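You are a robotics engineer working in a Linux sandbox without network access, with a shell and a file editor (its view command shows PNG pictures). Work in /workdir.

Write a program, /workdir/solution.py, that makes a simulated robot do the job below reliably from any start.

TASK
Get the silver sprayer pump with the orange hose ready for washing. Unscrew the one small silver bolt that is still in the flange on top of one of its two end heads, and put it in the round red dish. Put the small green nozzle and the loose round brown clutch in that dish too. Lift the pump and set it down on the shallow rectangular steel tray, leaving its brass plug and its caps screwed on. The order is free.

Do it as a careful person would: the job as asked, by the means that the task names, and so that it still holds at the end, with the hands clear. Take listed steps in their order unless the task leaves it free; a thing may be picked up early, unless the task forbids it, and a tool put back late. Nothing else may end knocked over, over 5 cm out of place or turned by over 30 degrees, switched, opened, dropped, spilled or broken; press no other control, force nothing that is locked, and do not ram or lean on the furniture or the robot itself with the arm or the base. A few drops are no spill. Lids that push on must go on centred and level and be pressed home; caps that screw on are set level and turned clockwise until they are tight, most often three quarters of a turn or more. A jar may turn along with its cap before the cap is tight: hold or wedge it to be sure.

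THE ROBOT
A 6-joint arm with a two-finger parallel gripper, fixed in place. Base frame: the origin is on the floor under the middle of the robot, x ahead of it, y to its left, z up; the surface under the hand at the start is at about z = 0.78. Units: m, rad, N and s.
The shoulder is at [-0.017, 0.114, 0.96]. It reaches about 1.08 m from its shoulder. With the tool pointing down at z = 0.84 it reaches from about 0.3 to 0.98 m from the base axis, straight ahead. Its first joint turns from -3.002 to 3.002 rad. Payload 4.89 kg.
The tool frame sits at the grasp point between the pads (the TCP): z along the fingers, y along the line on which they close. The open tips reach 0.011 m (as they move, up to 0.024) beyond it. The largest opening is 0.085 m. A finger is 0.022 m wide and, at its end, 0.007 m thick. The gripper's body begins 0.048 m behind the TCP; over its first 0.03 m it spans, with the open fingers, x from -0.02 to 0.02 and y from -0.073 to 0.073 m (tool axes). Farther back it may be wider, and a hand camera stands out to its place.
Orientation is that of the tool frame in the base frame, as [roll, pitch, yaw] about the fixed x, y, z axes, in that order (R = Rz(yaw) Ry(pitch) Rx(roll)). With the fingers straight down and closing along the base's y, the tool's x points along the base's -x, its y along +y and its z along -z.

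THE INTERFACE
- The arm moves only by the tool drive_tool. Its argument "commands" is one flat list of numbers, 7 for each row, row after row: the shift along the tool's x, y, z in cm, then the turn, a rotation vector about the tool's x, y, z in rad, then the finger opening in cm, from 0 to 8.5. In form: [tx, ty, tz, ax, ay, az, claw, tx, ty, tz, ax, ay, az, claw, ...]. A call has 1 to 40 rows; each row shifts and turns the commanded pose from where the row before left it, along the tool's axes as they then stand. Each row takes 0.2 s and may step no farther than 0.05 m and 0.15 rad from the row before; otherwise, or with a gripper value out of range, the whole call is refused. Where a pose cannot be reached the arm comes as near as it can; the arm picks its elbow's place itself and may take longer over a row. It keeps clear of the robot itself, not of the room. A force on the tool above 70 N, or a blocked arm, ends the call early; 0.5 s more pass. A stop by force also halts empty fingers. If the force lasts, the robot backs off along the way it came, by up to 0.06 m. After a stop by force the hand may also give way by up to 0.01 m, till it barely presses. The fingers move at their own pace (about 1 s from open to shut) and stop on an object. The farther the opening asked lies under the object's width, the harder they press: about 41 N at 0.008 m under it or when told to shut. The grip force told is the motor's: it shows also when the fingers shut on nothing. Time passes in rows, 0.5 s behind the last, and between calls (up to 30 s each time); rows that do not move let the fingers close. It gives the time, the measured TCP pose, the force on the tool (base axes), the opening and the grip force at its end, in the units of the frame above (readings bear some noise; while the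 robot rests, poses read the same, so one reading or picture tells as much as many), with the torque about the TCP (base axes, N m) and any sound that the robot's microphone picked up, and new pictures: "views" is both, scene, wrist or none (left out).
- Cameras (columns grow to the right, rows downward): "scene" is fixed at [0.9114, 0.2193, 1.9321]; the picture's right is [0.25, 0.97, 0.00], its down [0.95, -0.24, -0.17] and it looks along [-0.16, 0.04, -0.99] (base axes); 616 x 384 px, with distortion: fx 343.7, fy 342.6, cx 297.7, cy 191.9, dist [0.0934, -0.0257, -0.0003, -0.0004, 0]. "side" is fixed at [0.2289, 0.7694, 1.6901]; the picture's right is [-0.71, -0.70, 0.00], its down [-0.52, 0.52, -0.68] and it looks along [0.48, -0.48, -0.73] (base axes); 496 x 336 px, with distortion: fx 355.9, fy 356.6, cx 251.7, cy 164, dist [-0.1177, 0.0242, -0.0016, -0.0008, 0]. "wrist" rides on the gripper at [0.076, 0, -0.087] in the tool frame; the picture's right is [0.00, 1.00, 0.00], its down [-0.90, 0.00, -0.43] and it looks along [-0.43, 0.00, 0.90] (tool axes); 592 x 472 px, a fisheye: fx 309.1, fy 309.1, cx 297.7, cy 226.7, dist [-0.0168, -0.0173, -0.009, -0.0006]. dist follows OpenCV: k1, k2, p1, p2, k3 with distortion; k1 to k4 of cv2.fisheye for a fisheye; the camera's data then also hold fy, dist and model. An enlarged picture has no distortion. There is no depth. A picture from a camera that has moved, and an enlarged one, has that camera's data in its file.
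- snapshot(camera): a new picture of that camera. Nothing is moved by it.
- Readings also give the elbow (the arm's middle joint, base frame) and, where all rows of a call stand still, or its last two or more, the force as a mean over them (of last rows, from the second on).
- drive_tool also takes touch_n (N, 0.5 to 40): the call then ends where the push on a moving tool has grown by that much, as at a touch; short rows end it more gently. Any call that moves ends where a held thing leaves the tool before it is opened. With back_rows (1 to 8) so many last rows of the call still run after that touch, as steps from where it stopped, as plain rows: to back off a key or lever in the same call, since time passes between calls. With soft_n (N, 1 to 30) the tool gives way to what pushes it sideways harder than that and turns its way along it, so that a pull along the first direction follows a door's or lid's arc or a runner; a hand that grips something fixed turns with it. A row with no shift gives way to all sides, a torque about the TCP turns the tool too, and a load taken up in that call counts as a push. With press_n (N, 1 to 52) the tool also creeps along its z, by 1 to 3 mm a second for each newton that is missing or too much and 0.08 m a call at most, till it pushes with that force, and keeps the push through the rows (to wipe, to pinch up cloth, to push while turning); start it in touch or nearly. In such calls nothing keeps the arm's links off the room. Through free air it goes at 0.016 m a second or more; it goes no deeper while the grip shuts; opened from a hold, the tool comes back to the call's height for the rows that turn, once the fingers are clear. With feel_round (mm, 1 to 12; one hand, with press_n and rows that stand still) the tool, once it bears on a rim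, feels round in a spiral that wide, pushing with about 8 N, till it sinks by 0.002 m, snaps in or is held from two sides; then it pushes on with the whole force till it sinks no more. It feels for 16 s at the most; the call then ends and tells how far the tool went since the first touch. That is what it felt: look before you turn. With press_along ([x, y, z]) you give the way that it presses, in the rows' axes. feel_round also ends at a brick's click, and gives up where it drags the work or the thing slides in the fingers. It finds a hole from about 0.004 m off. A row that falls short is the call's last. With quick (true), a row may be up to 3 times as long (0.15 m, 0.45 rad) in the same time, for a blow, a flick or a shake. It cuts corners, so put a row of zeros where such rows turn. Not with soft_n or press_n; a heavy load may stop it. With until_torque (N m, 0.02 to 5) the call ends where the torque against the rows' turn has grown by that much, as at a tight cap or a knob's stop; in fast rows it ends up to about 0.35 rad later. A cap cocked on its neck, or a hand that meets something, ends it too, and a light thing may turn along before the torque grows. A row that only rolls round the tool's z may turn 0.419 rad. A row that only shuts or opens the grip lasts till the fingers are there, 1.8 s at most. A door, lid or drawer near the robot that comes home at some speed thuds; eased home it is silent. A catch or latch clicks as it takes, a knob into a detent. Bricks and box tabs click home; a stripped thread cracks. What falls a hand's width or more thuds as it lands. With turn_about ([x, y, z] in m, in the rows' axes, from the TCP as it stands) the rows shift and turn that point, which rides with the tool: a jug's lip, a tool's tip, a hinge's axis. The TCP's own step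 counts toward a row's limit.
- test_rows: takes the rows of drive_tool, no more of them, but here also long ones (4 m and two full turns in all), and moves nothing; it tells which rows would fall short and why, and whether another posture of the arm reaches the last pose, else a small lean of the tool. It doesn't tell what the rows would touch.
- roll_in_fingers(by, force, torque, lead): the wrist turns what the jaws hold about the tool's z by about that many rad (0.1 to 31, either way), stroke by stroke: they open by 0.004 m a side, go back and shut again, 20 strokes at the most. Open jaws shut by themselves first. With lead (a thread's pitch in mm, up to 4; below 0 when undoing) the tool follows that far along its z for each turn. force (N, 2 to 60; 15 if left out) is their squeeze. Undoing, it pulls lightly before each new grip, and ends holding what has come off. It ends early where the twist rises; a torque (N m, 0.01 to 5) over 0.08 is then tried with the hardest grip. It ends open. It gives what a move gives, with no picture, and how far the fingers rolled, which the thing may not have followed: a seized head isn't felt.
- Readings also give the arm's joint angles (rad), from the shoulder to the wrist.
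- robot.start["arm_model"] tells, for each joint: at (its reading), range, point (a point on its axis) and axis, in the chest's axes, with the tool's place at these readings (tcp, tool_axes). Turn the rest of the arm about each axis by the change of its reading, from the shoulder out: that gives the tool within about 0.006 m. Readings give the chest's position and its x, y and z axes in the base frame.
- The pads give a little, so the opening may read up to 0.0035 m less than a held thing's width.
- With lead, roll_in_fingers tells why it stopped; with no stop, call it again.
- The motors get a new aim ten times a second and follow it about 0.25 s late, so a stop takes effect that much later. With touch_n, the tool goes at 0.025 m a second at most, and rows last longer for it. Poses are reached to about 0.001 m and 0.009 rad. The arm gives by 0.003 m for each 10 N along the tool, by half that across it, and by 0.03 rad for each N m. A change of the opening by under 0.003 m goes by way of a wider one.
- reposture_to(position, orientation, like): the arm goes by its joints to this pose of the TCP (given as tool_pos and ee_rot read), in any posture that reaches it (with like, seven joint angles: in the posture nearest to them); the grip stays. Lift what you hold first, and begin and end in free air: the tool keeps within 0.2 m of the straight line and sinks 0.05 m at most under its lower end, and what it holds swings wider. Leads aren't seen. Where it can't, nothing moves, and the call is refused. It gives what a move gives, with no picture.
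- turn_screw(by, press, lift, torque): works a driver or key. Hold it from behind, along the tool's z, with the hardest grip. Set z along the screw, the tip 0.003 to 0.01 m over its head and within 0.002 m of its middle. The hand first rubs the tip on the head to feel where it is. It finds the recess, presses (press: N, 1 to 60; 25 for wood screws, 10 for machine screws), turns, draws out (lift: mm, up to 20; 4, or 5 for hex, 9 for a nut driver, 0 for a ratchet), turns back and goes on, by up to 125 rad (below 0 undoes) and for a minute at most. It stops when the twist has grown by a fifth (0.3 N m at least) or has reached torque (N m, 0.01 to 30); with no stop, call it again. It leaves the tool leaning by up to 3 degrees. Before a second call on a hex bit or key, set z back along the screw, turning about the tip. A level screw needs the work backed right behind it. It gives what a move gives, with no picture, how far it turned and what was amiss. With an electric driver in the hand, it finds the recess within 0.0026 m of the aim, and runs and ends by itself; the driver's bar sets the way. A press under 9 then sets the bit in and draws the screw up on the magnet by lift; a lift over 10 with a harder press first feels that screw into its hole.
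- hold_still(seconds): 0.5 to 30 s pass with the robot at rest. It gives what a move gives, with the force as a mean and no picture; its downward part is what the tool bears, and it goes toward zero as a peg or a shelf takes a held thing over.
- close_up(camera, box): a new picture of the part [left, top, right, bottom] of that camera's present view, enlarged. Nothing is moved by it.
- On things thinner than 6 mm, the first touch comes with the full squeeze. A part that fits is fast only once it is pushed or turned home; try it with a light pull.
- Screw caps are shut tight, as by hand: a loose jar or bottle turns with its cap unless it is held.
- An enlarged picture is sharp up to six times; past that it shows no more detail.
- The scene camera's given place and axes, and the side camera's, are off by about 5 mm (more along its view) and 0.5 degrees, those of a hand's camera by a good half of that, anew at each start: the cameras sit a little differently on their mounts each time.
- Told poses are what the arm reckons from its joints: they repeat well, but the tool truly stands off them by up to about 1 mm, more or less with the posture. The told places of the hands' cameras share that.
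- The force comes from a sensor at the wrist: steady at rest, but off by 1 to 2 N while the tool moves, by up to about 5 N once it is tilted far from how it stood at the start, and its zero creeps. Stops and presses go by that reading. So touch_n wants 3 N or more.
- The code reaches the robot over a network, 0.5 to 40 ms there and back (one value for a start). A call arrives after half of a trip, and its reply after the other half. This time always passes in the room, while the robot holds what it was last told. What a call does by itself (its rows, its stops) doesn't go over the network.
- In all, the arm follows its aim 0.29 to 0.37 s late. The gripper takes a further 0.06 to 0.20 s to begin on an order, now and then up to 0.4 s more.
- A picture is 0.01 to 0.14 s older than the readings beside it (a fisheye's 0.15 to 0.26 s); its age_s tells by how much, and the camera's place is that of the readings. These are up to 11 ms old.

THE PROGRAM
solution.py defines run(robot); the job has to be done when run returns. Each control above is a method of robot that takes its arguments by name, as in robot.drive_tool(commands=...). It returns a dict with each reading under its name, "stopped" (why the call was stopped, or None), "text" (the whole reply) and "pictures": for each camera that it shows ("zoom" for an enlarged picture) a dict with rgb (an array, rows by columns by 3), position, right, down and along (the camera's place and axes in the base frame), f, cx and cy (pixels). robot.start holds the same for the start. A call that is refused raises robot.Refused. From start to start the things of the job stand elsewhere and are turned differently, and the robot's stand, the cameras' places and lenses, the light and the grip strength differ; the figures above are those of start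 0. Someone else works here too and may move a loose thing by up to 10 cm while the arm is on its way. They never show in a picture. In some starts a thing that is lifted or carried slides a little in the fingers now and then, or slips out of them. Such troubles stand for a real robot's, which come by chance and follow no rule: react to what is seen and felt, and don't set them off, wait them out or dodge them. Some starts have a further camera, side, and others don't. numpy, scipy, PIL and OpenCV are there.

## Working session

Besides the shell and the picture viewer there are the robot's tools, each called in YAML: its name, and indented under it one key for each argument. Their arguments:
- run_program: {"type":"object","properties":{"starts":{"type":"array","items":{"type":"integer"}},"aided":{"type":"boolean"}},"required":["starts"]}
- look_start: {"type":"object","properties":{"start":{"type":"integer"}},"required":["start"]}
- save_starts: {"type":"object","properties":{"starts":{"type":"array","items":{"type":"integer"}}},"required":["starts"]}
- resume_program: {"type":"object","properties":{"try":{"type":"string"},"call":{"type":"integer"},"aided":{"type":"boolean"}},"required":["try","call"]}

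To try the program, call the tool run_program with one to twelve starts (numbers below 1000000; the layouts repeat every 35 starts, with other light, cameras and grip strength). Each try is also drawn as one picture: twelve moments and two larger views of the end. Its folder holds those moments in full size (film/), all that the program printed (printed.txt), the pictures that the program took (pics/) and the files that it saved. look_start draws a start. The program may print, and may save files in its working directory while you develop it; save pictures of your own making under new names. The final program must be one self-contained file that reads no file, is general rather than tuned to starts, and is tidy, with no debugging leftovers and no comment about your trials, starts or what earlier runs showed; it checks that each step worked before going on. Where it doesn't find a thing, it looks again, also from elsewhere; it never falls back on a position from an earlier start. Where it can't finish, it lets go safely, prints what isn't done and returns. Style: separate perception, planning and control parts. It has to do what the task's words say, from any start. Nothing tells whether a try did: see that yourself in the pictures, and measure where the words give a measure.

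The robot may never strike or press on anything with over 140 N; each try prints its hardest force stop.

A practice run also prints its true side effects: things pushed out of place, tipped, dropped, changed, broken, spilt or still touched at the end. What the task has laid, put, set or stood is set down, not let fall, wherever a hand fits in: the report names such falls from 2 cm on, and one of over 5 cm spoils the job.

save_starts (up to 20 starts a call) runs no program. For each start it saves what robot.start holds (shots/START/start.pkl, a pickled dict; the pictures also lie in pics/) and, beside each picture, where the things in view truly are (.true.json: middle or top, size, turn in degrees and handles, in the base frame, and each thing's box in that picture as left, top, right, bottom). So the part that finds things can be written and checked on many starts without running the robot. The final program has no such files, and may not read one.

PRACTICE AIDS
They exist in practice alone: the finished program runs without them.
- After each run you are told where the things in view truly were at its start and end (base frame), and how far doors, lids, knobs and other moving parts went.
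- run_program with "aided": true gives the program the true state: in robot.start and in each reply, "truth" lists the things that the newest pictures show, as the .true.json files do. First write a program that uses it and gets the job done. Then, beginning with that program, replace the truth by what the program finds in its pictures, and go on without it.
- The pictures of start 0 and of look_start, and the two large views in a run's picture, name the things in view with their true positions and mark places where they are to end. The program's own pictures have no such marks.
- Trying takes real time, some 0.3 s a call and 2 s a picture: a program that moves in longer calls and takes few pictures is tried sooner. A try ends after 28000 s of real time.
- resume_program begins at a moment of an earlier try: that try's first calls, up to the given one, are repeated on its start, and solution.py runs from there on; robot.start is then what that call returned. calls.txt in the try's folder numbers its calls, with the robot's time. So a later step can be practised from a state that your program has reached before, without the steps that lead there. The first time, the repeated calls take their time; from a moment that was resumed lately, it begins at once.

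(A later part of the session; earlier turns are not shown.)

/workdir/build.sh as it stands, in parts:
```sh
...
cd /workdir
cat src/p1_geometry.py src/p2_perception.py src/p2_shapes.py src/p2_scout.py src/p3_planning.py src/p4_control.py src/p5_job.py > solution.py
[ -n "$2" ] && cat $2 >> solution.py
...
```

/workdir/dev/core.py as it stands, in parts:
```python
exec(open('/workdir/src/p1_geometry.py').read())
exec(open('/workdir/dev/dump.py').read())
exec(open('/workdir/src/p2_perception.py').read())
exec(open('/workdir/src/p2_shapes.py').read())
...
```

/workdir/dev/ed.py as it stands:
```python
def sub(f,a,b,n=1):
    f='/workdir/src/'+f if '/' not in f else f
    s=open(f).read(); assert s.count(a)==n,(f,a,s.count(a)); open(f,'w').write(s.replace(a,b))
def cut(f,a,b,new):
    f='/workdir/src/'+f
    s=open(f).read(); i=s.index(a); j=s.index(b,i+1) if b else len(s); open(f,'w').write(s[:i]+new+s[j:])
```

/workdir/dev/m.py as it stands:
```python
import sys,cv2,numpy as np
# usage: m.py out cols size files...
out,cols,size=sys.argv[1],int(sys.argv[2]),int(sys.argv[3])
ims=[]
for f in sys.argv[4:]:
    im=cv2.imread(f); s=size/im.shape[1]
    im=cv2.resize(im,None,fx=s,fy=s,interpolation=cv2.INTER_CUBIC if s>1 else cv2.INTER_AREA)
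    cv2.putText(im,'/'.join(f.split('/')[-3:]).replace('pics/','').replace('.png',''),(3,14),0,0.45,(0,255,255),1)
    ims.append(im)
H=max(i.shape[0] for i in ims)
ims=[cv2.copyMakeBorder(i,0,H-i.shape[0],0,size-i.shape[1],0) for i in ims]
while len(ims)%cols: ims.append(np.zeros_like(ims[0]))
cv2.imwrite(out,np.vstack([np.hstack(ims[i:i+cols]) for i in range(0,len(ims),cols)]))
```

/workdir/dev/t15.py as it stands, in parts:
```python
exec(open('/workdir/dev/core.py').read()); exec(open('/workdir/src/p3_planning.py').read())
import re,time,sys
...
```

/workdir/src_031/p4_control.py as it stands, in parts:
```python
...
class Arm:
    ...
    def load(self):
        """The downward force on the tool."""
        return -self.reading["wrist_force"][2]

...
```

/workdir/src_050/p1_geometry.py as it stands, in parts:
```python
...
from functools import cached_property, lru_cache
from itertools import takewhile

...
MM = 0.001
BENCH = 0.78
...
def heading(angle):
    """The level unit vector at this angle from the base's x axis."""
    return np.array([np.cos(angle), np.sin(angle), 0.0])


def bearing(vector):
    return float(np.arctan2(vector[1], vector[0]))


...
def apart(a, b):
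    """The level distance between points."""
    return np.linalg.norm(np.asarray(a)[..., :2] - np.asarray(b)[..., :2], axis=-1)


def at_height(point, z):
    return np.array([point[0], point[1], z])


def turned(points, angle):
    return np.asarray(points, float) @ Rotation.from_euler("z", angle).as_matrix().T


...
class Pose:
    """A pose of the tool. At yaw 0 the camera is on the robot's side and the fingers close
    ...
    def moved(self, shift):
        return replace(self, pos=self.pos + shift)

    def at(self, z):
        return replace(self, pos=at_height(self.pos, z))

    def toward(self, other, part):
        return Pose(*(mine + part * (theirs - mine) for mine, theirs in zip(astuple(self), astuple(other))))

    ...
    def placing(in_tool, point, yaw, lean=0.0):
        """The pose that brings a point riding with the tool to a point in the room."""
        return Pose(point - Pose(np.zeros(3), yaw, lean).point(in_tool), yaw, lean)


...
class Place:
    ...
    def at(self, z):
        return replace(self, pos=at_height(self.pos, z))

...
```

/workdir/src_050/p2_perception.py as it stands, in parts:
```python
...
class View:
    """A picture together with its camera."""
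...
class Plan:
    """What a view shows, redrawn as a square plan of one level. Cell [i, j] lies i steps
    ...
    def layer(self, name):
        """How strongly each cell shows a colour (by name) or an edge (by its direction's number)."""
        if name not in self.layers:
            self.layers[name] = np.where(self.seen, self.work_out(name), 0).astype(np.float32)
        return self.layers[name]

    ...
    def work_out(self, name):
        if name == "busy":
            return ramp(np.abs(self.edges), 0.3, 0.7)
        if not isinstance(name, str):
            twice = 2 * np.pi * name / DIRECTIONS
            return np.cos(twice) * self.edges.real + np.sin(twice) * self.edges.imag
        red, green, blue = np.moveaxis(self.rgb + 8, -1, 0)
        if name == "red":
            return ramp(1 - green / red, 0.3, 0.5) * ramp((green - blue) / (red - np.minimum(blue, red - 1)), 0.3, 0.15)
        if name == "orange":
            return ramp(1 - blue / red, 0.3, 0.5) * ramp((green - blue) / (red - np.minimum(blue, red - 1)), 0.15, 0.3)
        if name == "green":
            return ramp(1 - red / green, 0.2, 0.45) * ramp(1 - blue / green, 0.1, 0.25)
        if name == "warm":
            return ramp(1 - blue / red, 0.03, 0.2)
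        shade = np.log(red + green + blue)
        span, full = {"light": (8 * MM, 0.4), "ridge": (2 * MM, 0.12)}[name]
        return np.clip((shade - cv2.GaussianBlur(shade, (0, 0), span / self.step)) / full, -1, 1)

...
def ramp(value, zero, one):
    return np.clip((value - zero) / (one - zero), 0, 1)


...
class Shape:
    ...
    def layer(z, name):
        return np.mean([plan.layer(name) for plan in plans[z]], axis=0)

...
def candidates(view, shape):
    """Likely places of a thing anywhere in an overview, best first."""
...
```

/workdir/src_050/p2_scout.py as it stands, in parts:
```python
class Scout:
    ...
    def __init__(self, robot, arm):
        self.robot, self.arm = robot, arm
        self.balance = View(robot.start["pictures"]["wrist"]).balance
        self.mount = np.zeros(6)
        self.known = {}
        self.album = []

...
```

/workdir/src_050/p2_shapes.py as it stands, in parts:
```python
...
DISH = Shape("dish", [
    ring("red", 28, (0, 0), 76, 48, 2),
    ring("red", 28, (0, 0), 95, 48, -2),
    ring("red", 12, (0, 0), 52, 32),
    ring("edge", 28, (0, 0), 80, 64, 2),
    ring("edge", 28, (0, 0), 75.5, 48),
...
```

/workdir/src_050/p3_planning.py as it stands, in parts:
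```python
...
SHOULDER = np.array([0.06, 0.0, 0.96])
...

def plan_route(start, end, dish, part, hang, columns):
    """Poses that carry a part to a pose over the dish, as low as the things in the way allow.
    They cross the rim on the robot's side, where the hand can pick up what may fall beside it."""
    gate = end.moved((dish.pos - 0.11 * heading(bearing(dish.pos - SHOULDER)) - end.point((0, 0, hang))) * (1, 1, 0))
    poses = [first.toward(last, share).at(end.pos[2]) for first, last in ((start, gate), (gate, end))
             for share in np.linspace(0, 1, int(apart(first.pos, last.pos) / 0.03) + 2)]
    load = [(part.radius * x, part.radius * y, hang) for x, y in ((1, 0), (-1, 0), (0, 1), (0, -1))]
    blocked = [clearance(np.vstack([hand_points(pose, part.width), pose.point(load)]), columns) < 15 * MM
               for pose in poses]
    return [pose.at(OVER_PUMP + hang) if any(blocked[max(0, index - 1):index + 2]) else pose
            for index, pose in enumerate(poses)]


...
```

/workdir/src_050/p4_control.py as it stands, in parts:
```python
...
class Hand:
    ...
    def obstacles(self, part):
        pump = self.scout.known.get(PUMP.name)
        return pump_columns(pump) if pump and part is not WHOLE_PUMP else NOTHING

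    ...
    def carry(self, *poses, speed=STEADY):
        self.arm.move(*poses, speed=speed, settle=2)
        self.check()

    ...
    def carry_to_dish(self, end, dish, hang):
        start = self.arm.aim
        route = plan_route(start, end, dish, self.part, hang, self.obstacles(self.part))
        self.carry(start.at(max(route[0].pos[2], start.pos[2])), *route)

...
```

```bash
cd /workdir && n=$(grep -n "! take Trouble('the fingers met" runs/050_start89/log.txt | head -1 | cut -d: -f1); sed -n "$((n-50)),$((n))p" runs/050_start89/log.txt | cut -c1-200; grep "plan_grasp bolt" runs/050_start89/log.txt | cut -c1-150
```

```text
 618.9  > release 
 618.9   . #275 rows 3  -> [824.1  79.8 863.9] F[ 0.1  1.1 -0.7] Mz -0.04 w16.0 g0 stops so far: 1, the hardest at 70 N
 620.3   . #276 rows 6  -> [824.   80.  893.8] F[-0.5  1.3 -1.1] Mz -0.07 w16.0 g0 stops so far: 1, the hardest at 70 N
 622.2  . #277 rows 3  -> [824.7  79.9 999.7] F[ 0.1  1.1 -1.2] Mz -0.05 w15.6 g0 stops so far: 1, the hardest at 70 N
 623.5 > put_in_dish  bolt
 623.5  > find  dish
 623.5   . #278 rows 7  -> [988.2  13.3 998.9] F[-0.5  1.5 -0.8] Mz -0.06 w15.6 g0 stops so far: 1, the hardest at 70 N
 625.5   . #279 rows 2  -> [ 989.5   12.6 1000.2] F[-0.4  1.6 -0.2] Mz -0.07 w15.6 g0 stops so far: 1, the hardest at 70 N
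 626.6   locate V76 dish P(1016.6 12.5 780.0 a0.0 s0.59) 0.13 -> P(1015.8 13.5 780.0 a0.0 s0.61) 
 626.6   locate V77 dish P(1015.8 13.5 780.0 a0.0 s0.61) 0.008 0.3 -> P(1016.4 13.5 780.0 a0.0 s0.60) 
 626.6  find -> [V76 P(1016.4 13.5 780.0 a0.0 s0.60)] 
 626.6  > fetch  bolt P(1016.4 13.5 780.0 a0.0 s0.60)
 626.6   > study_flanges 
 626.6    > find  pump
 626.6     . #282 rows 18  -> [474.1 232.7 999.7] F[ 0.3  0.7 -0.7] Mz -0.02 w15.6 g0 stops so far: 1, the hardest at 70 N
 631.1     locate V78 pump P(451.1 266.7 780.0 a90.0 s0.50) 0.13 -> P(451.1 264.3 780.0 a89.6 s0.53) 
 631.1     locate V79 pump P(451.1 264.3 780.0 a89.6 s0.53) 0.008 0.3 -> P(451.7 265.5 780.0 a89.7 s0.52) 
 631.1    find -> [V78 P(451.7 265.5 780.0 a89.7 s0.52)] 
 631.1    . #285 rows 12  -> [451.9 294.  999.8] F[-0.2  0.8 -0.3] Mz -0.01 w15.6 g0 stops so far: 1, the hardest at 70 N
 635.9    . #286 rows 2  -> [451.9 294.9 999.7] F[ 0.4  0.5 -0.2] Mz -0.02 w15.6 g0 stops so far: 1, the hardest at 70 N
 637.0    locate V81 port P(572.8 264.8 780.0 a0.0 s0.00) 0.01 -> P(571.9 265.6 780.0 a0.0 s0.54) 
 637.0    locate V82 port P(330.6 266.2 780.0 a0.0 s0.00) 0.01 -> P(329.8 266.3 780.0 a0.0 s0.66) 
 637.0    locate V81 bolt head P(572.1 286.3 780.0 a0.0 s0.00) 0.004 -> P(569.0 287.6 780.0 a1.3 s0.25) 
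 637.0    locate V81 empty hole P(572.1 286.3 780.0 a0.0 s0.00) 0.002 -> P(571.5 286.2 780.0 a0.0 s0.81) 
 637.0    locate V81 bolt head P(571.8 244.9 780.0 a0.0 s0.00) 0.004 -> P(569.6 241.5 780.0 a6.4 s0.26) 
 637.0    locate V81 empty hole P(571.8 244.9 780.0 a0.0 s0.00) 0.002 -> P(571.9 244.5 780.0 a0.0 s0.74) 
 637.0    locate V82 bolt head P(329.9 287.0 780.0 a0.0 s0.00) 0.004 -> P(332.6 288.3 780.0 a1.1 s0.28) 
 637.0    locate V82 empty hole P(329.9 287.0 780.0 a0.0 s0.00) 0.002 -> P(330.3 287.0 780.0 a0.0 s0.87) 
 637.0    locate V82 bolt head P(329.6 245.6 780.0 a0.0 s0.00) 0.004 -> P(333.4 241.6 780.0 a14.8 s0.23) 
 637.0    locate V82 empty hole P(329.6 245.6 780.0 a0.0 s0.00) 0.002 -> P(329.6 245.2 780.0 a0.0 s0.79) 
 637.0    . #290 rows 19  -> [573.  264.9 939.4] F[ 0.4  1.1 -0.3] Mz 0.00 w84.7 g0 stops so far: 1, the hardest at 70 N
 641.8    locate V84 port P(572.8 264.8 780.0 a0.0 s0.00) 0.01 -> P(572.3 265.7 780.0 a0.0 s0.63) 
 641.8    . #293 rows 35  -> [572.2 264.5 939.4] F[ 0.8  0.9 -0.3] Mz 0.01 w84.7 g0 stops so far: 1, the hardest at 70 N
 649.7    locate V86 port P(572.8 264.8 780.0 a0.0 s0.00) 0.01 -> P(572.4 265.7 780.0 a0.0 s0.55) 
 649.7    fit_mount [[arr V81 P(571.9 265.6 780.0 a0.0 s0.54) [   0.  -121.1    0. ]] [arr V82 P(329.8 266.3 780.0 a0.0 s0.66) [  0.  121.1   0. ]] [arr V84 P(572.3 265.7 780.0 a0.0 s0.63) [   0.  -12
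 649.7   study_flanges -> [P(451.3 265.9 780.0 a89.9 s0.52) P(572.4 245.0 780.0 a-90.1 s-0.48)] 
 649.7   > find_fallen  bolt [[[572.2 287.4 861.9] 0.01] [[1016.4   13.5  808. ] 0.076]]
 649.7    . #296 rows 12  -> [807.7 152.5 998.9] F[ 0.4  0.9 -0.1] Mz -0.01 w84.7 g0 stops so far: 1, the hardest at 70 N
 652.9    newcomers V69 V87 [794.4 150.  780. ] -> [[828.3  37.9 780. ]] 
 652.9    locate V88 bolt P(828.3 37.9 780.0 a0.0 s0.00) 0.005 0.3 -> P(828.3 41.9 780.0 a0.0 s0.30) 
 652.9    . #299 rows 6  -> [841.7  42.1 998.1] F[ 0.5  1.3 -0.3] Mz -0.01 w84.7 g0 stops so far: 1, the hardest at 70 N
 655.0    . #300 rows 2  -> [ 841.8   42.3 1000. ] F[-0.1  0.5 -0.2] Mz -0.02 w84.7 g0 stops so far: 1, the hardest at 70 N
 656.0    locate V90 bolt P(828.3 41.9 780.0 a0.0 s0.30) 0.008 0.3 -> P(827.3 44.9 780.0 a0.0 s0.35) 
 656.0   find_fallen -> [V89 P(827.3 44.9 780.0 a0.0 s0.35)] 
 656.0   > take  bolt V89 P(827.3 44.9 780.0 a0.0 s0.35)
 656.0    plan_grasp bolt P(827.3 44.9 780.0 a0.0 s0.35) V89 arr -> T(827.3 44.9 804.4 y-0.0 l0.0) 
 656.0    . #303 rows 6  -> [826.5  44.9 864.6] F[ 0.   0.7 -0.4] Mz 0.00 w27.9 g0 stops so far: 1, the hardest at 70 N
 658.3    locate V92 bolt P(827.3 44.9 780.0 a0.0 s0.35) 0.008 0.3 -> P(825.8 36.4 780.0 a0.0 s0.36) 
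 658.3    . #306 rows 1  -> [826.3  44.9 863.4] F[ 0.3  1.  -0.5] Mz 0.01 w27.9 g0 stops so far: 1, the hardest at 70 N
 659.3    . #307 rows 11 touch -> [826.6  44.9 829.3] F[0.2 0.7 1.2] Mz 0.00 w27.9 g0 stopped in row 9: the force on the tool changed by as much as was asked; the commanded pos
 661.7   ! take Trouble('the fingers met something beside the bolt')
 656.0    plan_grasp bolt P(827.3 44.9 780.0 a0.0 s0.35) V89 arr -> T(827.3 44.9 804.4 y-0.0 l0.0) 
 694.7    plan_grasp bolt P(820.8 36.9 780.0 a0.0 s0.28) V104 arr -> T(820.8 36.9 804.4 y20.0 l0.0) 
 736.0    plan_grasp bolt P(824.3 36.9 780.0 a0.0 s0.30) V119 arr -> T(824.3 36.9 804.4 y-0.0 l0.0) 
 777.4    plan_grasp bolt P(831.3 36.9 780.0 a0.0 s0.26) V134 arr -> T(831.3 36.9 804.4 y-20.0 l0.0) 
 816.9    plan_grasp bolt P(824.3 35.9 780.0 a0.0 s0.32) V149 arr -> T(824.3 35.9 804.4 y-10.0 l0.0) 
 888.5    plan_grasp bolt P(820.8 36.4 780.0 a0.0 s0.27) V169 arr -> T(820.8 36.4 804.4 y30.0 l0.0) 
 930.7    plan_grasp bolt P(824.3 36.4 780.0 a0.0 s0.31) V184 arr -> T(824.3 36.4 804.4 y-20.0 l0.0) 
 973.5    plan_grasp bolt P(824.3 35.9 780.0 a0.0 s0.31) V199 arr -> T(824.3 35.9 804.4 y-20.0 l0.0) 
1014.3    plan_grasp bolt P(832.3 34.4 780.0 a0.0 s0.27) V214 arr -> T(832.3 34.4 804.4 y-20.0 l0.0) 
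1056.7    plan_grasp bolt P(826.3 41.9 780.0 a0.0 s0.31) V229 arr -> T(826.3 41.9 804.4 y-20.0 l0.0) 
1096.3    plan_grasp bolt P(823.8 38.4 780.0 a0.0 s0.29) V244 arr -> T(823.8 38.4 804.4 y10.0 l0.0) 
```

```bash
cd /workdir && python3 dev/m.py v/a.png 3 560 runs/050_start89/V0{89,90,91}.jpg; grep -B1 "! take Trouble('the fingers met" runs/050_start89/log.txt | grep rows | cut -c1-90; grep -n "Slipped" runs/050_start89/log.txt | head -1; sed -n '/> lay_in_dish  bolt/,/Slipped/p' runs/050_start89/log.txt | cut -c1-200 | head
```

```text
 659.3    . #307 rows 11 touch -> [826.6  44.9 829.3] F[0.2 0.7 1.2] Mz 0.00 w27.9 g0 stop
 698.4    . #334 rows 11 touch -> [819.8  35.9 823.4] F[0.6 1.6 1.2] Mz -0.02 w27.9 g0 sto
 739.1    . #363 rows 11 touch -> [824.5  36.7 817.4] F[0.5 1.2 0.4] Mz 0.00 w28.3 g0 stop
 781.3    . #392 rows 11 touch -> [832.4  37.2 817.2] F[0.5 1.2 0.9] Mz 0.00 w28.3 g0 stop
 820.6    . #419 rows 11 touch -> [824.2  35.6 817.1] F[1.2 1.4 0.8] Mz -0.01 w28.3 g0 sto
 893.9    . #460 rows 11 touch -> [821.1  35.9 817.3] F[0.9 1.8 1.2] Mz -0.01 w28.3 g0 sto
 934.7    . #488 rows 11 touch -> [823.9  36.6 817.4] F[1.  1.  0.7] Mz -0.02 w27.6 g0 sto
 977.4    . #518 rows 11 touch -> [824.6  36.5 817.2] F[1.2 1.  0.3] Mz -0.02 w27.6 g0 sto
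1018.4    . #546 rows 11 touch -> [831.7  33.4 817. ] F[1.3 1.5 0.7] Mz -0.02 w28.3 g0 sto
1060.8    . #575 rows 11 touch -> [826.4  41.3 817.1] F[0.8 0.5 0.9] Mz -0.02 w28.3 g0 sto
1099.9    . #602 rows 11 touch -> [823.9  37.1 817.5] F[0.8 0.5 0.9] Mz -0.02 w27.6 g0 sto
379: 618.9  ! lay_in_dish Slipped('what the fingers held has slipped out')
 612.0  > lay_in_dish  bolt P(1016.6 12.5 780.0 a0.0 s0.59)  0.0374
 612.0   plan_release bolt P(1016.6 12.5 780.0 a0.0 s0.59)  arr -> T(1012.5 -31.1 823.9 y-39.4 l14.3) 
 612.0   . #274 rows 40  -> [825.3  79.2 864. ] F[ 0.8  0.6 -1. ] Mz -0.04 w8.0 g0 stopped in row 29: the held thing left the tool; the commanded pose is now the measured on
 618.9  ! lay_in_dish Slipped('what the fingers held has slipped out')
```

View /workdir/v/a.png

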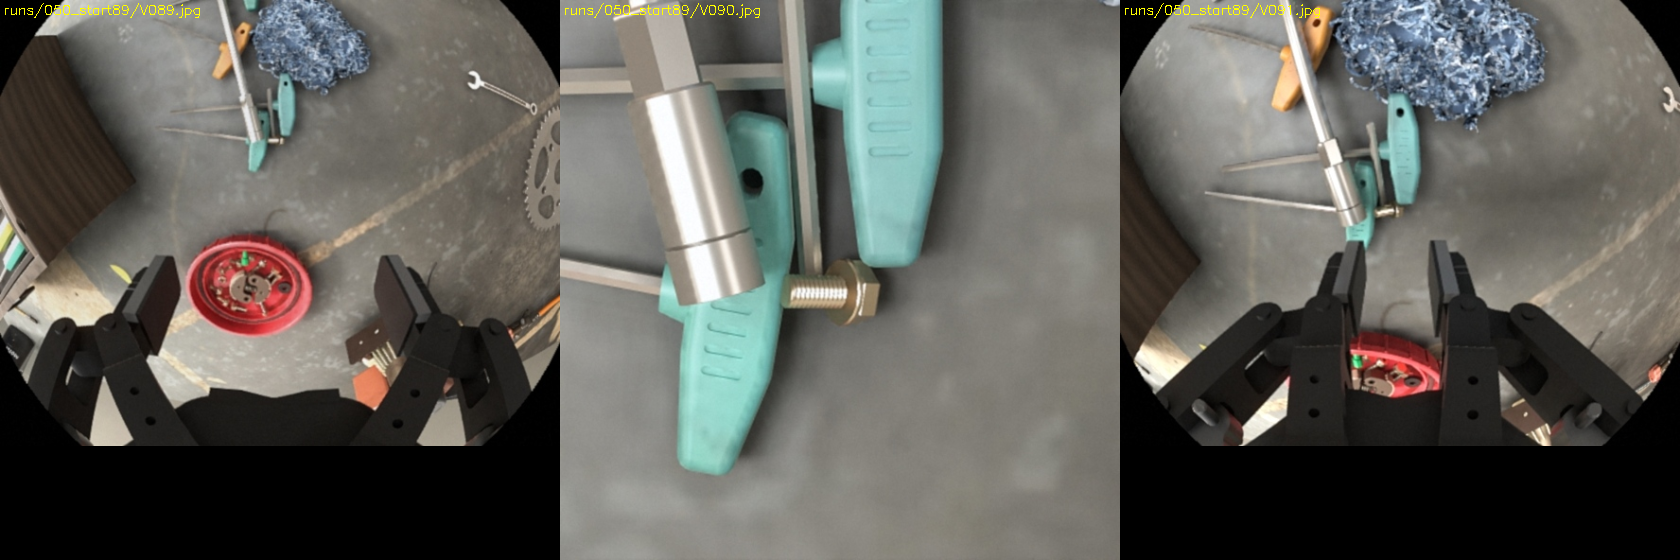

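```bash
cd /workdir && ls runs/050_start89/pics | head -5; ls shots | head -30 | tr '\n' ' '; python3 dev/m.py v/a.png 3 560 runs/050_start89/V076.jpg runs/050_start89/pics/000_scene.png runs/050_start85/pics/000_scene.png runs/050_start88/pics/000_scene.png runs/050_start84/pics/000_scene.png runs/050_start87/pics/000_scene.png
```

```text
000_scene.json
000_scene.png
000_side.json
000_side.png
000_wrist.json
0 1 10 11 12 13 14 15 16 17 18 19 2 20 21 22 23 24 25 26 27 28 29 3 30 31 32 33 34 35 
```

View /workdir/v/a.png

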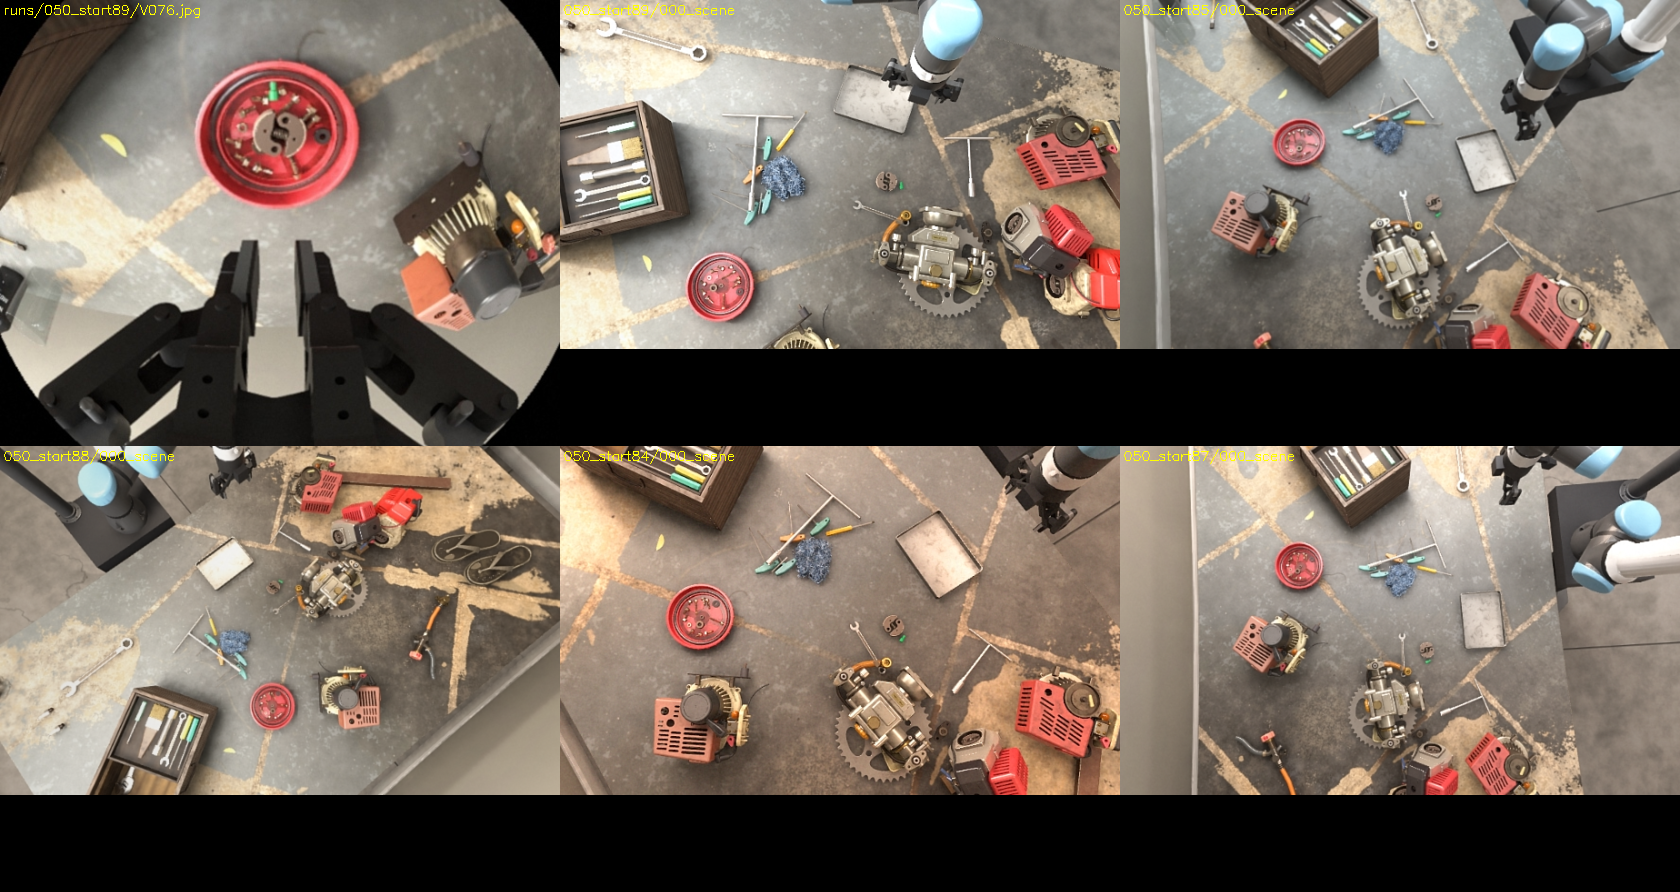

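```bash
cd /workdir && python3 - <<'E'
exec(open('/workdir/dev/ed.py').read())
sub('p2_perception.py','''        if not isinstance(name, str):
''','''        if name == "clutter":
            tint = np.log(self.rgb + 8) - np.log(self.rgb + 8).mean(axis=-1, keepdims=True)
            return np.maximum(self.layer("busy"), ramp(np.linalg.norm(tint, axis=-1), 0.25, 0.35))
        if name == "near clutter":
            dense = ramp(cv2.GaussianBlur(self.layer("clutter"), (0, 0), 12 * MM / self.step), 0.25, 0.5)
            return cv2.GaussianBlur(dense, (0, 0), 40 * MM / self.step)
        if not isinstance(name, str):
''')
sub('p2_scout.py','''        self.mount = np.zeros(6)
''','''        self.bench = Plan(View(robot.start["pictures"]["scene"]), at_height((0.7, 0.2), BENCH), 160, 4 * MM)
        self.mount = np.zeros(6)
''')
cut('p3_planning.py','def plan_route','    load = [(part.radius','''def plan_bend(start, end, bench):
    """A point by which a way between two others runs over the most open ground."""
    aside = heading(bearing(end - start) + np.pi / 2)

    def cost(bend):
        return sum(apart(bend, point) * (0.1 + bench.share("near clutter", np.linspace(bend, point, 20)))
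                   for point in (start, end))

    return min((start + share * (end - start) + offset * aside for share in (0.4, 0.55, 0.7, 0.85)
                for offset in np.linspace(-0.14, 0.14, 15)), key=cost)


def plan_route(start, end, dish, part, hang, columns, bench):
    """Poses that carry a part to a pose over the dish, as low as the things in the way allow.
    They cross the rim on the robot's side, where the hand can pick up what may fall beside it."""
    gate = end.moved((dish.pos - 0.11 * heading(bearing(dish.pos - SHOULDER)) - end.point((0, 0, hang))) * (1, 1, 0))
    bend = replace(start.toward(gate, 0.7), pos=plan_bend(start.pos, gate.pos, bench))
    poses = [first.toward(last, share).at(end.pos[2]) for first, last in ((start, bend), (bend, gate), (gate, end))
             for share in np.linspace(0, 1, int(apart(first.pos, last.pos) / 0.03) + 2)]
''')
sub('p4_control.py','self.obstacles(self.part))\n        self.carry(start.at','self.obstacles(self.part), self.scout.bench)\n        self.carry(start.at')
E
cat > dev/t22.py <<'E'
exec(open('/workdir/dev/core.py').read())
exec(open('/workdir/src/p3_planning.py').read())
import pickle,json,sys,glob
ims=[]
for s in map(int,sys.argv[1:]):
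    st=pickle.load(open('shots/%d/start.pkl'%s,'rb'))
    v=View(st['pictures']['scene'])
    bench=Plan(v, at_height((0.7, 0.2), BENCH), 160, 4 * MM)
    dish=candidates(v,DISH)[0]
    T={t['name']:t for f in glob.glob('shots/%d/pics/*true.json'%s) for t in (lambda j: j if isinstance(j,list) else j.get('things',j.get('truth')))(json.load(open(f)))}
    y0=T['sprayer pump']['centre'][1]
    gate=dish.pos-0.11*heading(bearing(dish.pos-SHOULDER))
    im=np.clip(bench.rgb[...,::-1],0,255).astype(np.uint8).copy()
    im2=np.dstack([bench.layer('near clutter')*255,bench.layer('near clutter')*255,bench.layer('clutter')*255]).astype(np.uint8).copy()
    px=lambda p:tuple(int(x) for x in ((p-bench.points[0,0])[:2]/bench.step)[::-1])
    for a in ((0.57,y0-0.187,BENCH),(0.645,y0-0.135,BENCH)):
        a=np.array(a); b=plan_bend(a,gate,bench)
        for i in (im,im2): cv2.polylines(i,[np.array([px(a),px(b),px(gate),px(dish.pos)])],False,(0,255,0),1)
    ims.append(np.hstack([im[70:290,70:290],im2[70:290,70:290]]))
while len(ims)%4: ims.append(np.zeros_like(ims[0]))
cv2.imwrite('v/a.png',np.vstack([np.hstack(ims[i:i+4]) for i in range(0,len(ims),4)]))
E
python3 dev/t22.py $(seq 0 19)
```

```text
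(no output)
```

View /workdir/v/a.png

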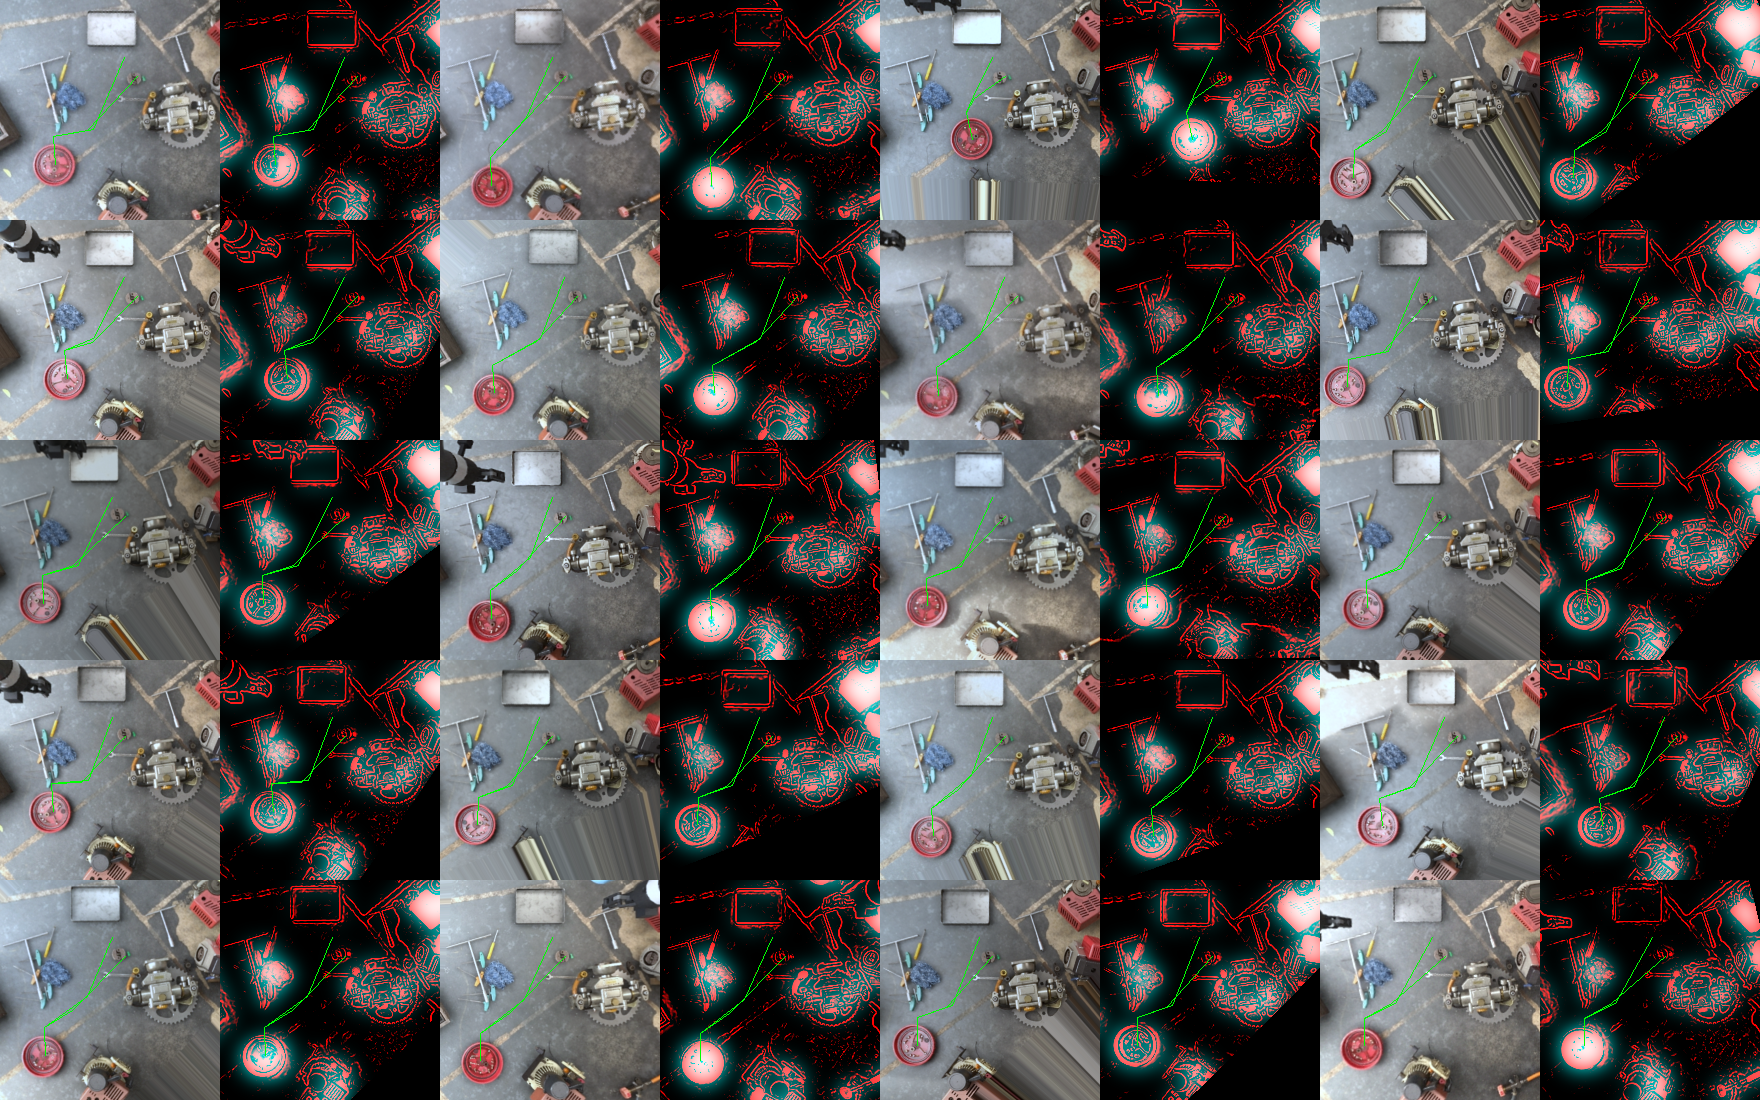

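```bash
cd /workdir && python3 - <<'E'
exec(open('/workdir/dev/ed.py').read())
sub('p2_perception.py','12 * MM / self.step), 0.25, 0.5)','12 * MM / self.step), 0.2, 0.35)')
cut('p3_planning.py','def plan_bend','    poses = [first.toward','''def plan_way(start, dish, bench):
    """A bend and a gate beside the dish, by which the way to it runs over the most open ground.
    The gate is on the robot's side, where the hand can pick up what may fall there."""
    def cost(way):
        return sum(apart(first, last) * (0.1 + bench.share("near clutter", np.linspace(first, last, 20)))
                   for first, last in pairwise([start, *way, dish.pos])) + 0.1 * ramp(apart(way[1], SHOULDER), 0.87, 0.97)

    gates = [dish.pos - 0.11 * heading(bearing(dish.pos - SHOULDER) + turn) for turn in np.linspace(-1, 1, 9)]
    return min(((start + ahead * (gate - start) + aside * turned(gate - start, np.pi / 2), gate) for gate in gates
                for ahead in (0.4, 0.6, 0.8) for aside in np.linspace(-0.3, 0.3, 11)), key=cost)


def plan_route(start, end, dish, part, hang, columns, bench):
    """Poses that carry a part to a pose over the dish, as low as the things in the way allow."""
    bend, gate = (Pose.placing((0, 0, hang), point, end.yaw, share * end.lean)
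                  for point, share in zip(plan_way(start.point((0, 0, hang)), dish, bench), (0.5, 1)))
''')
sub('p1_geometry.py','import takewhile','import pairwise, takewhile')
E
python3 --version; sed -i 's/a=np.array(a); b=plan_bend(a,gate,bench)/a=np.array(a); b,gate=plan_way(a,dish,bench)/' dev/t22.py; time python3 dev/t22.py $(seq 0 19)
```

```text
Python 3.13.15
real	0m8.016s
user	0m7.764s
sys	0m0.628s
```

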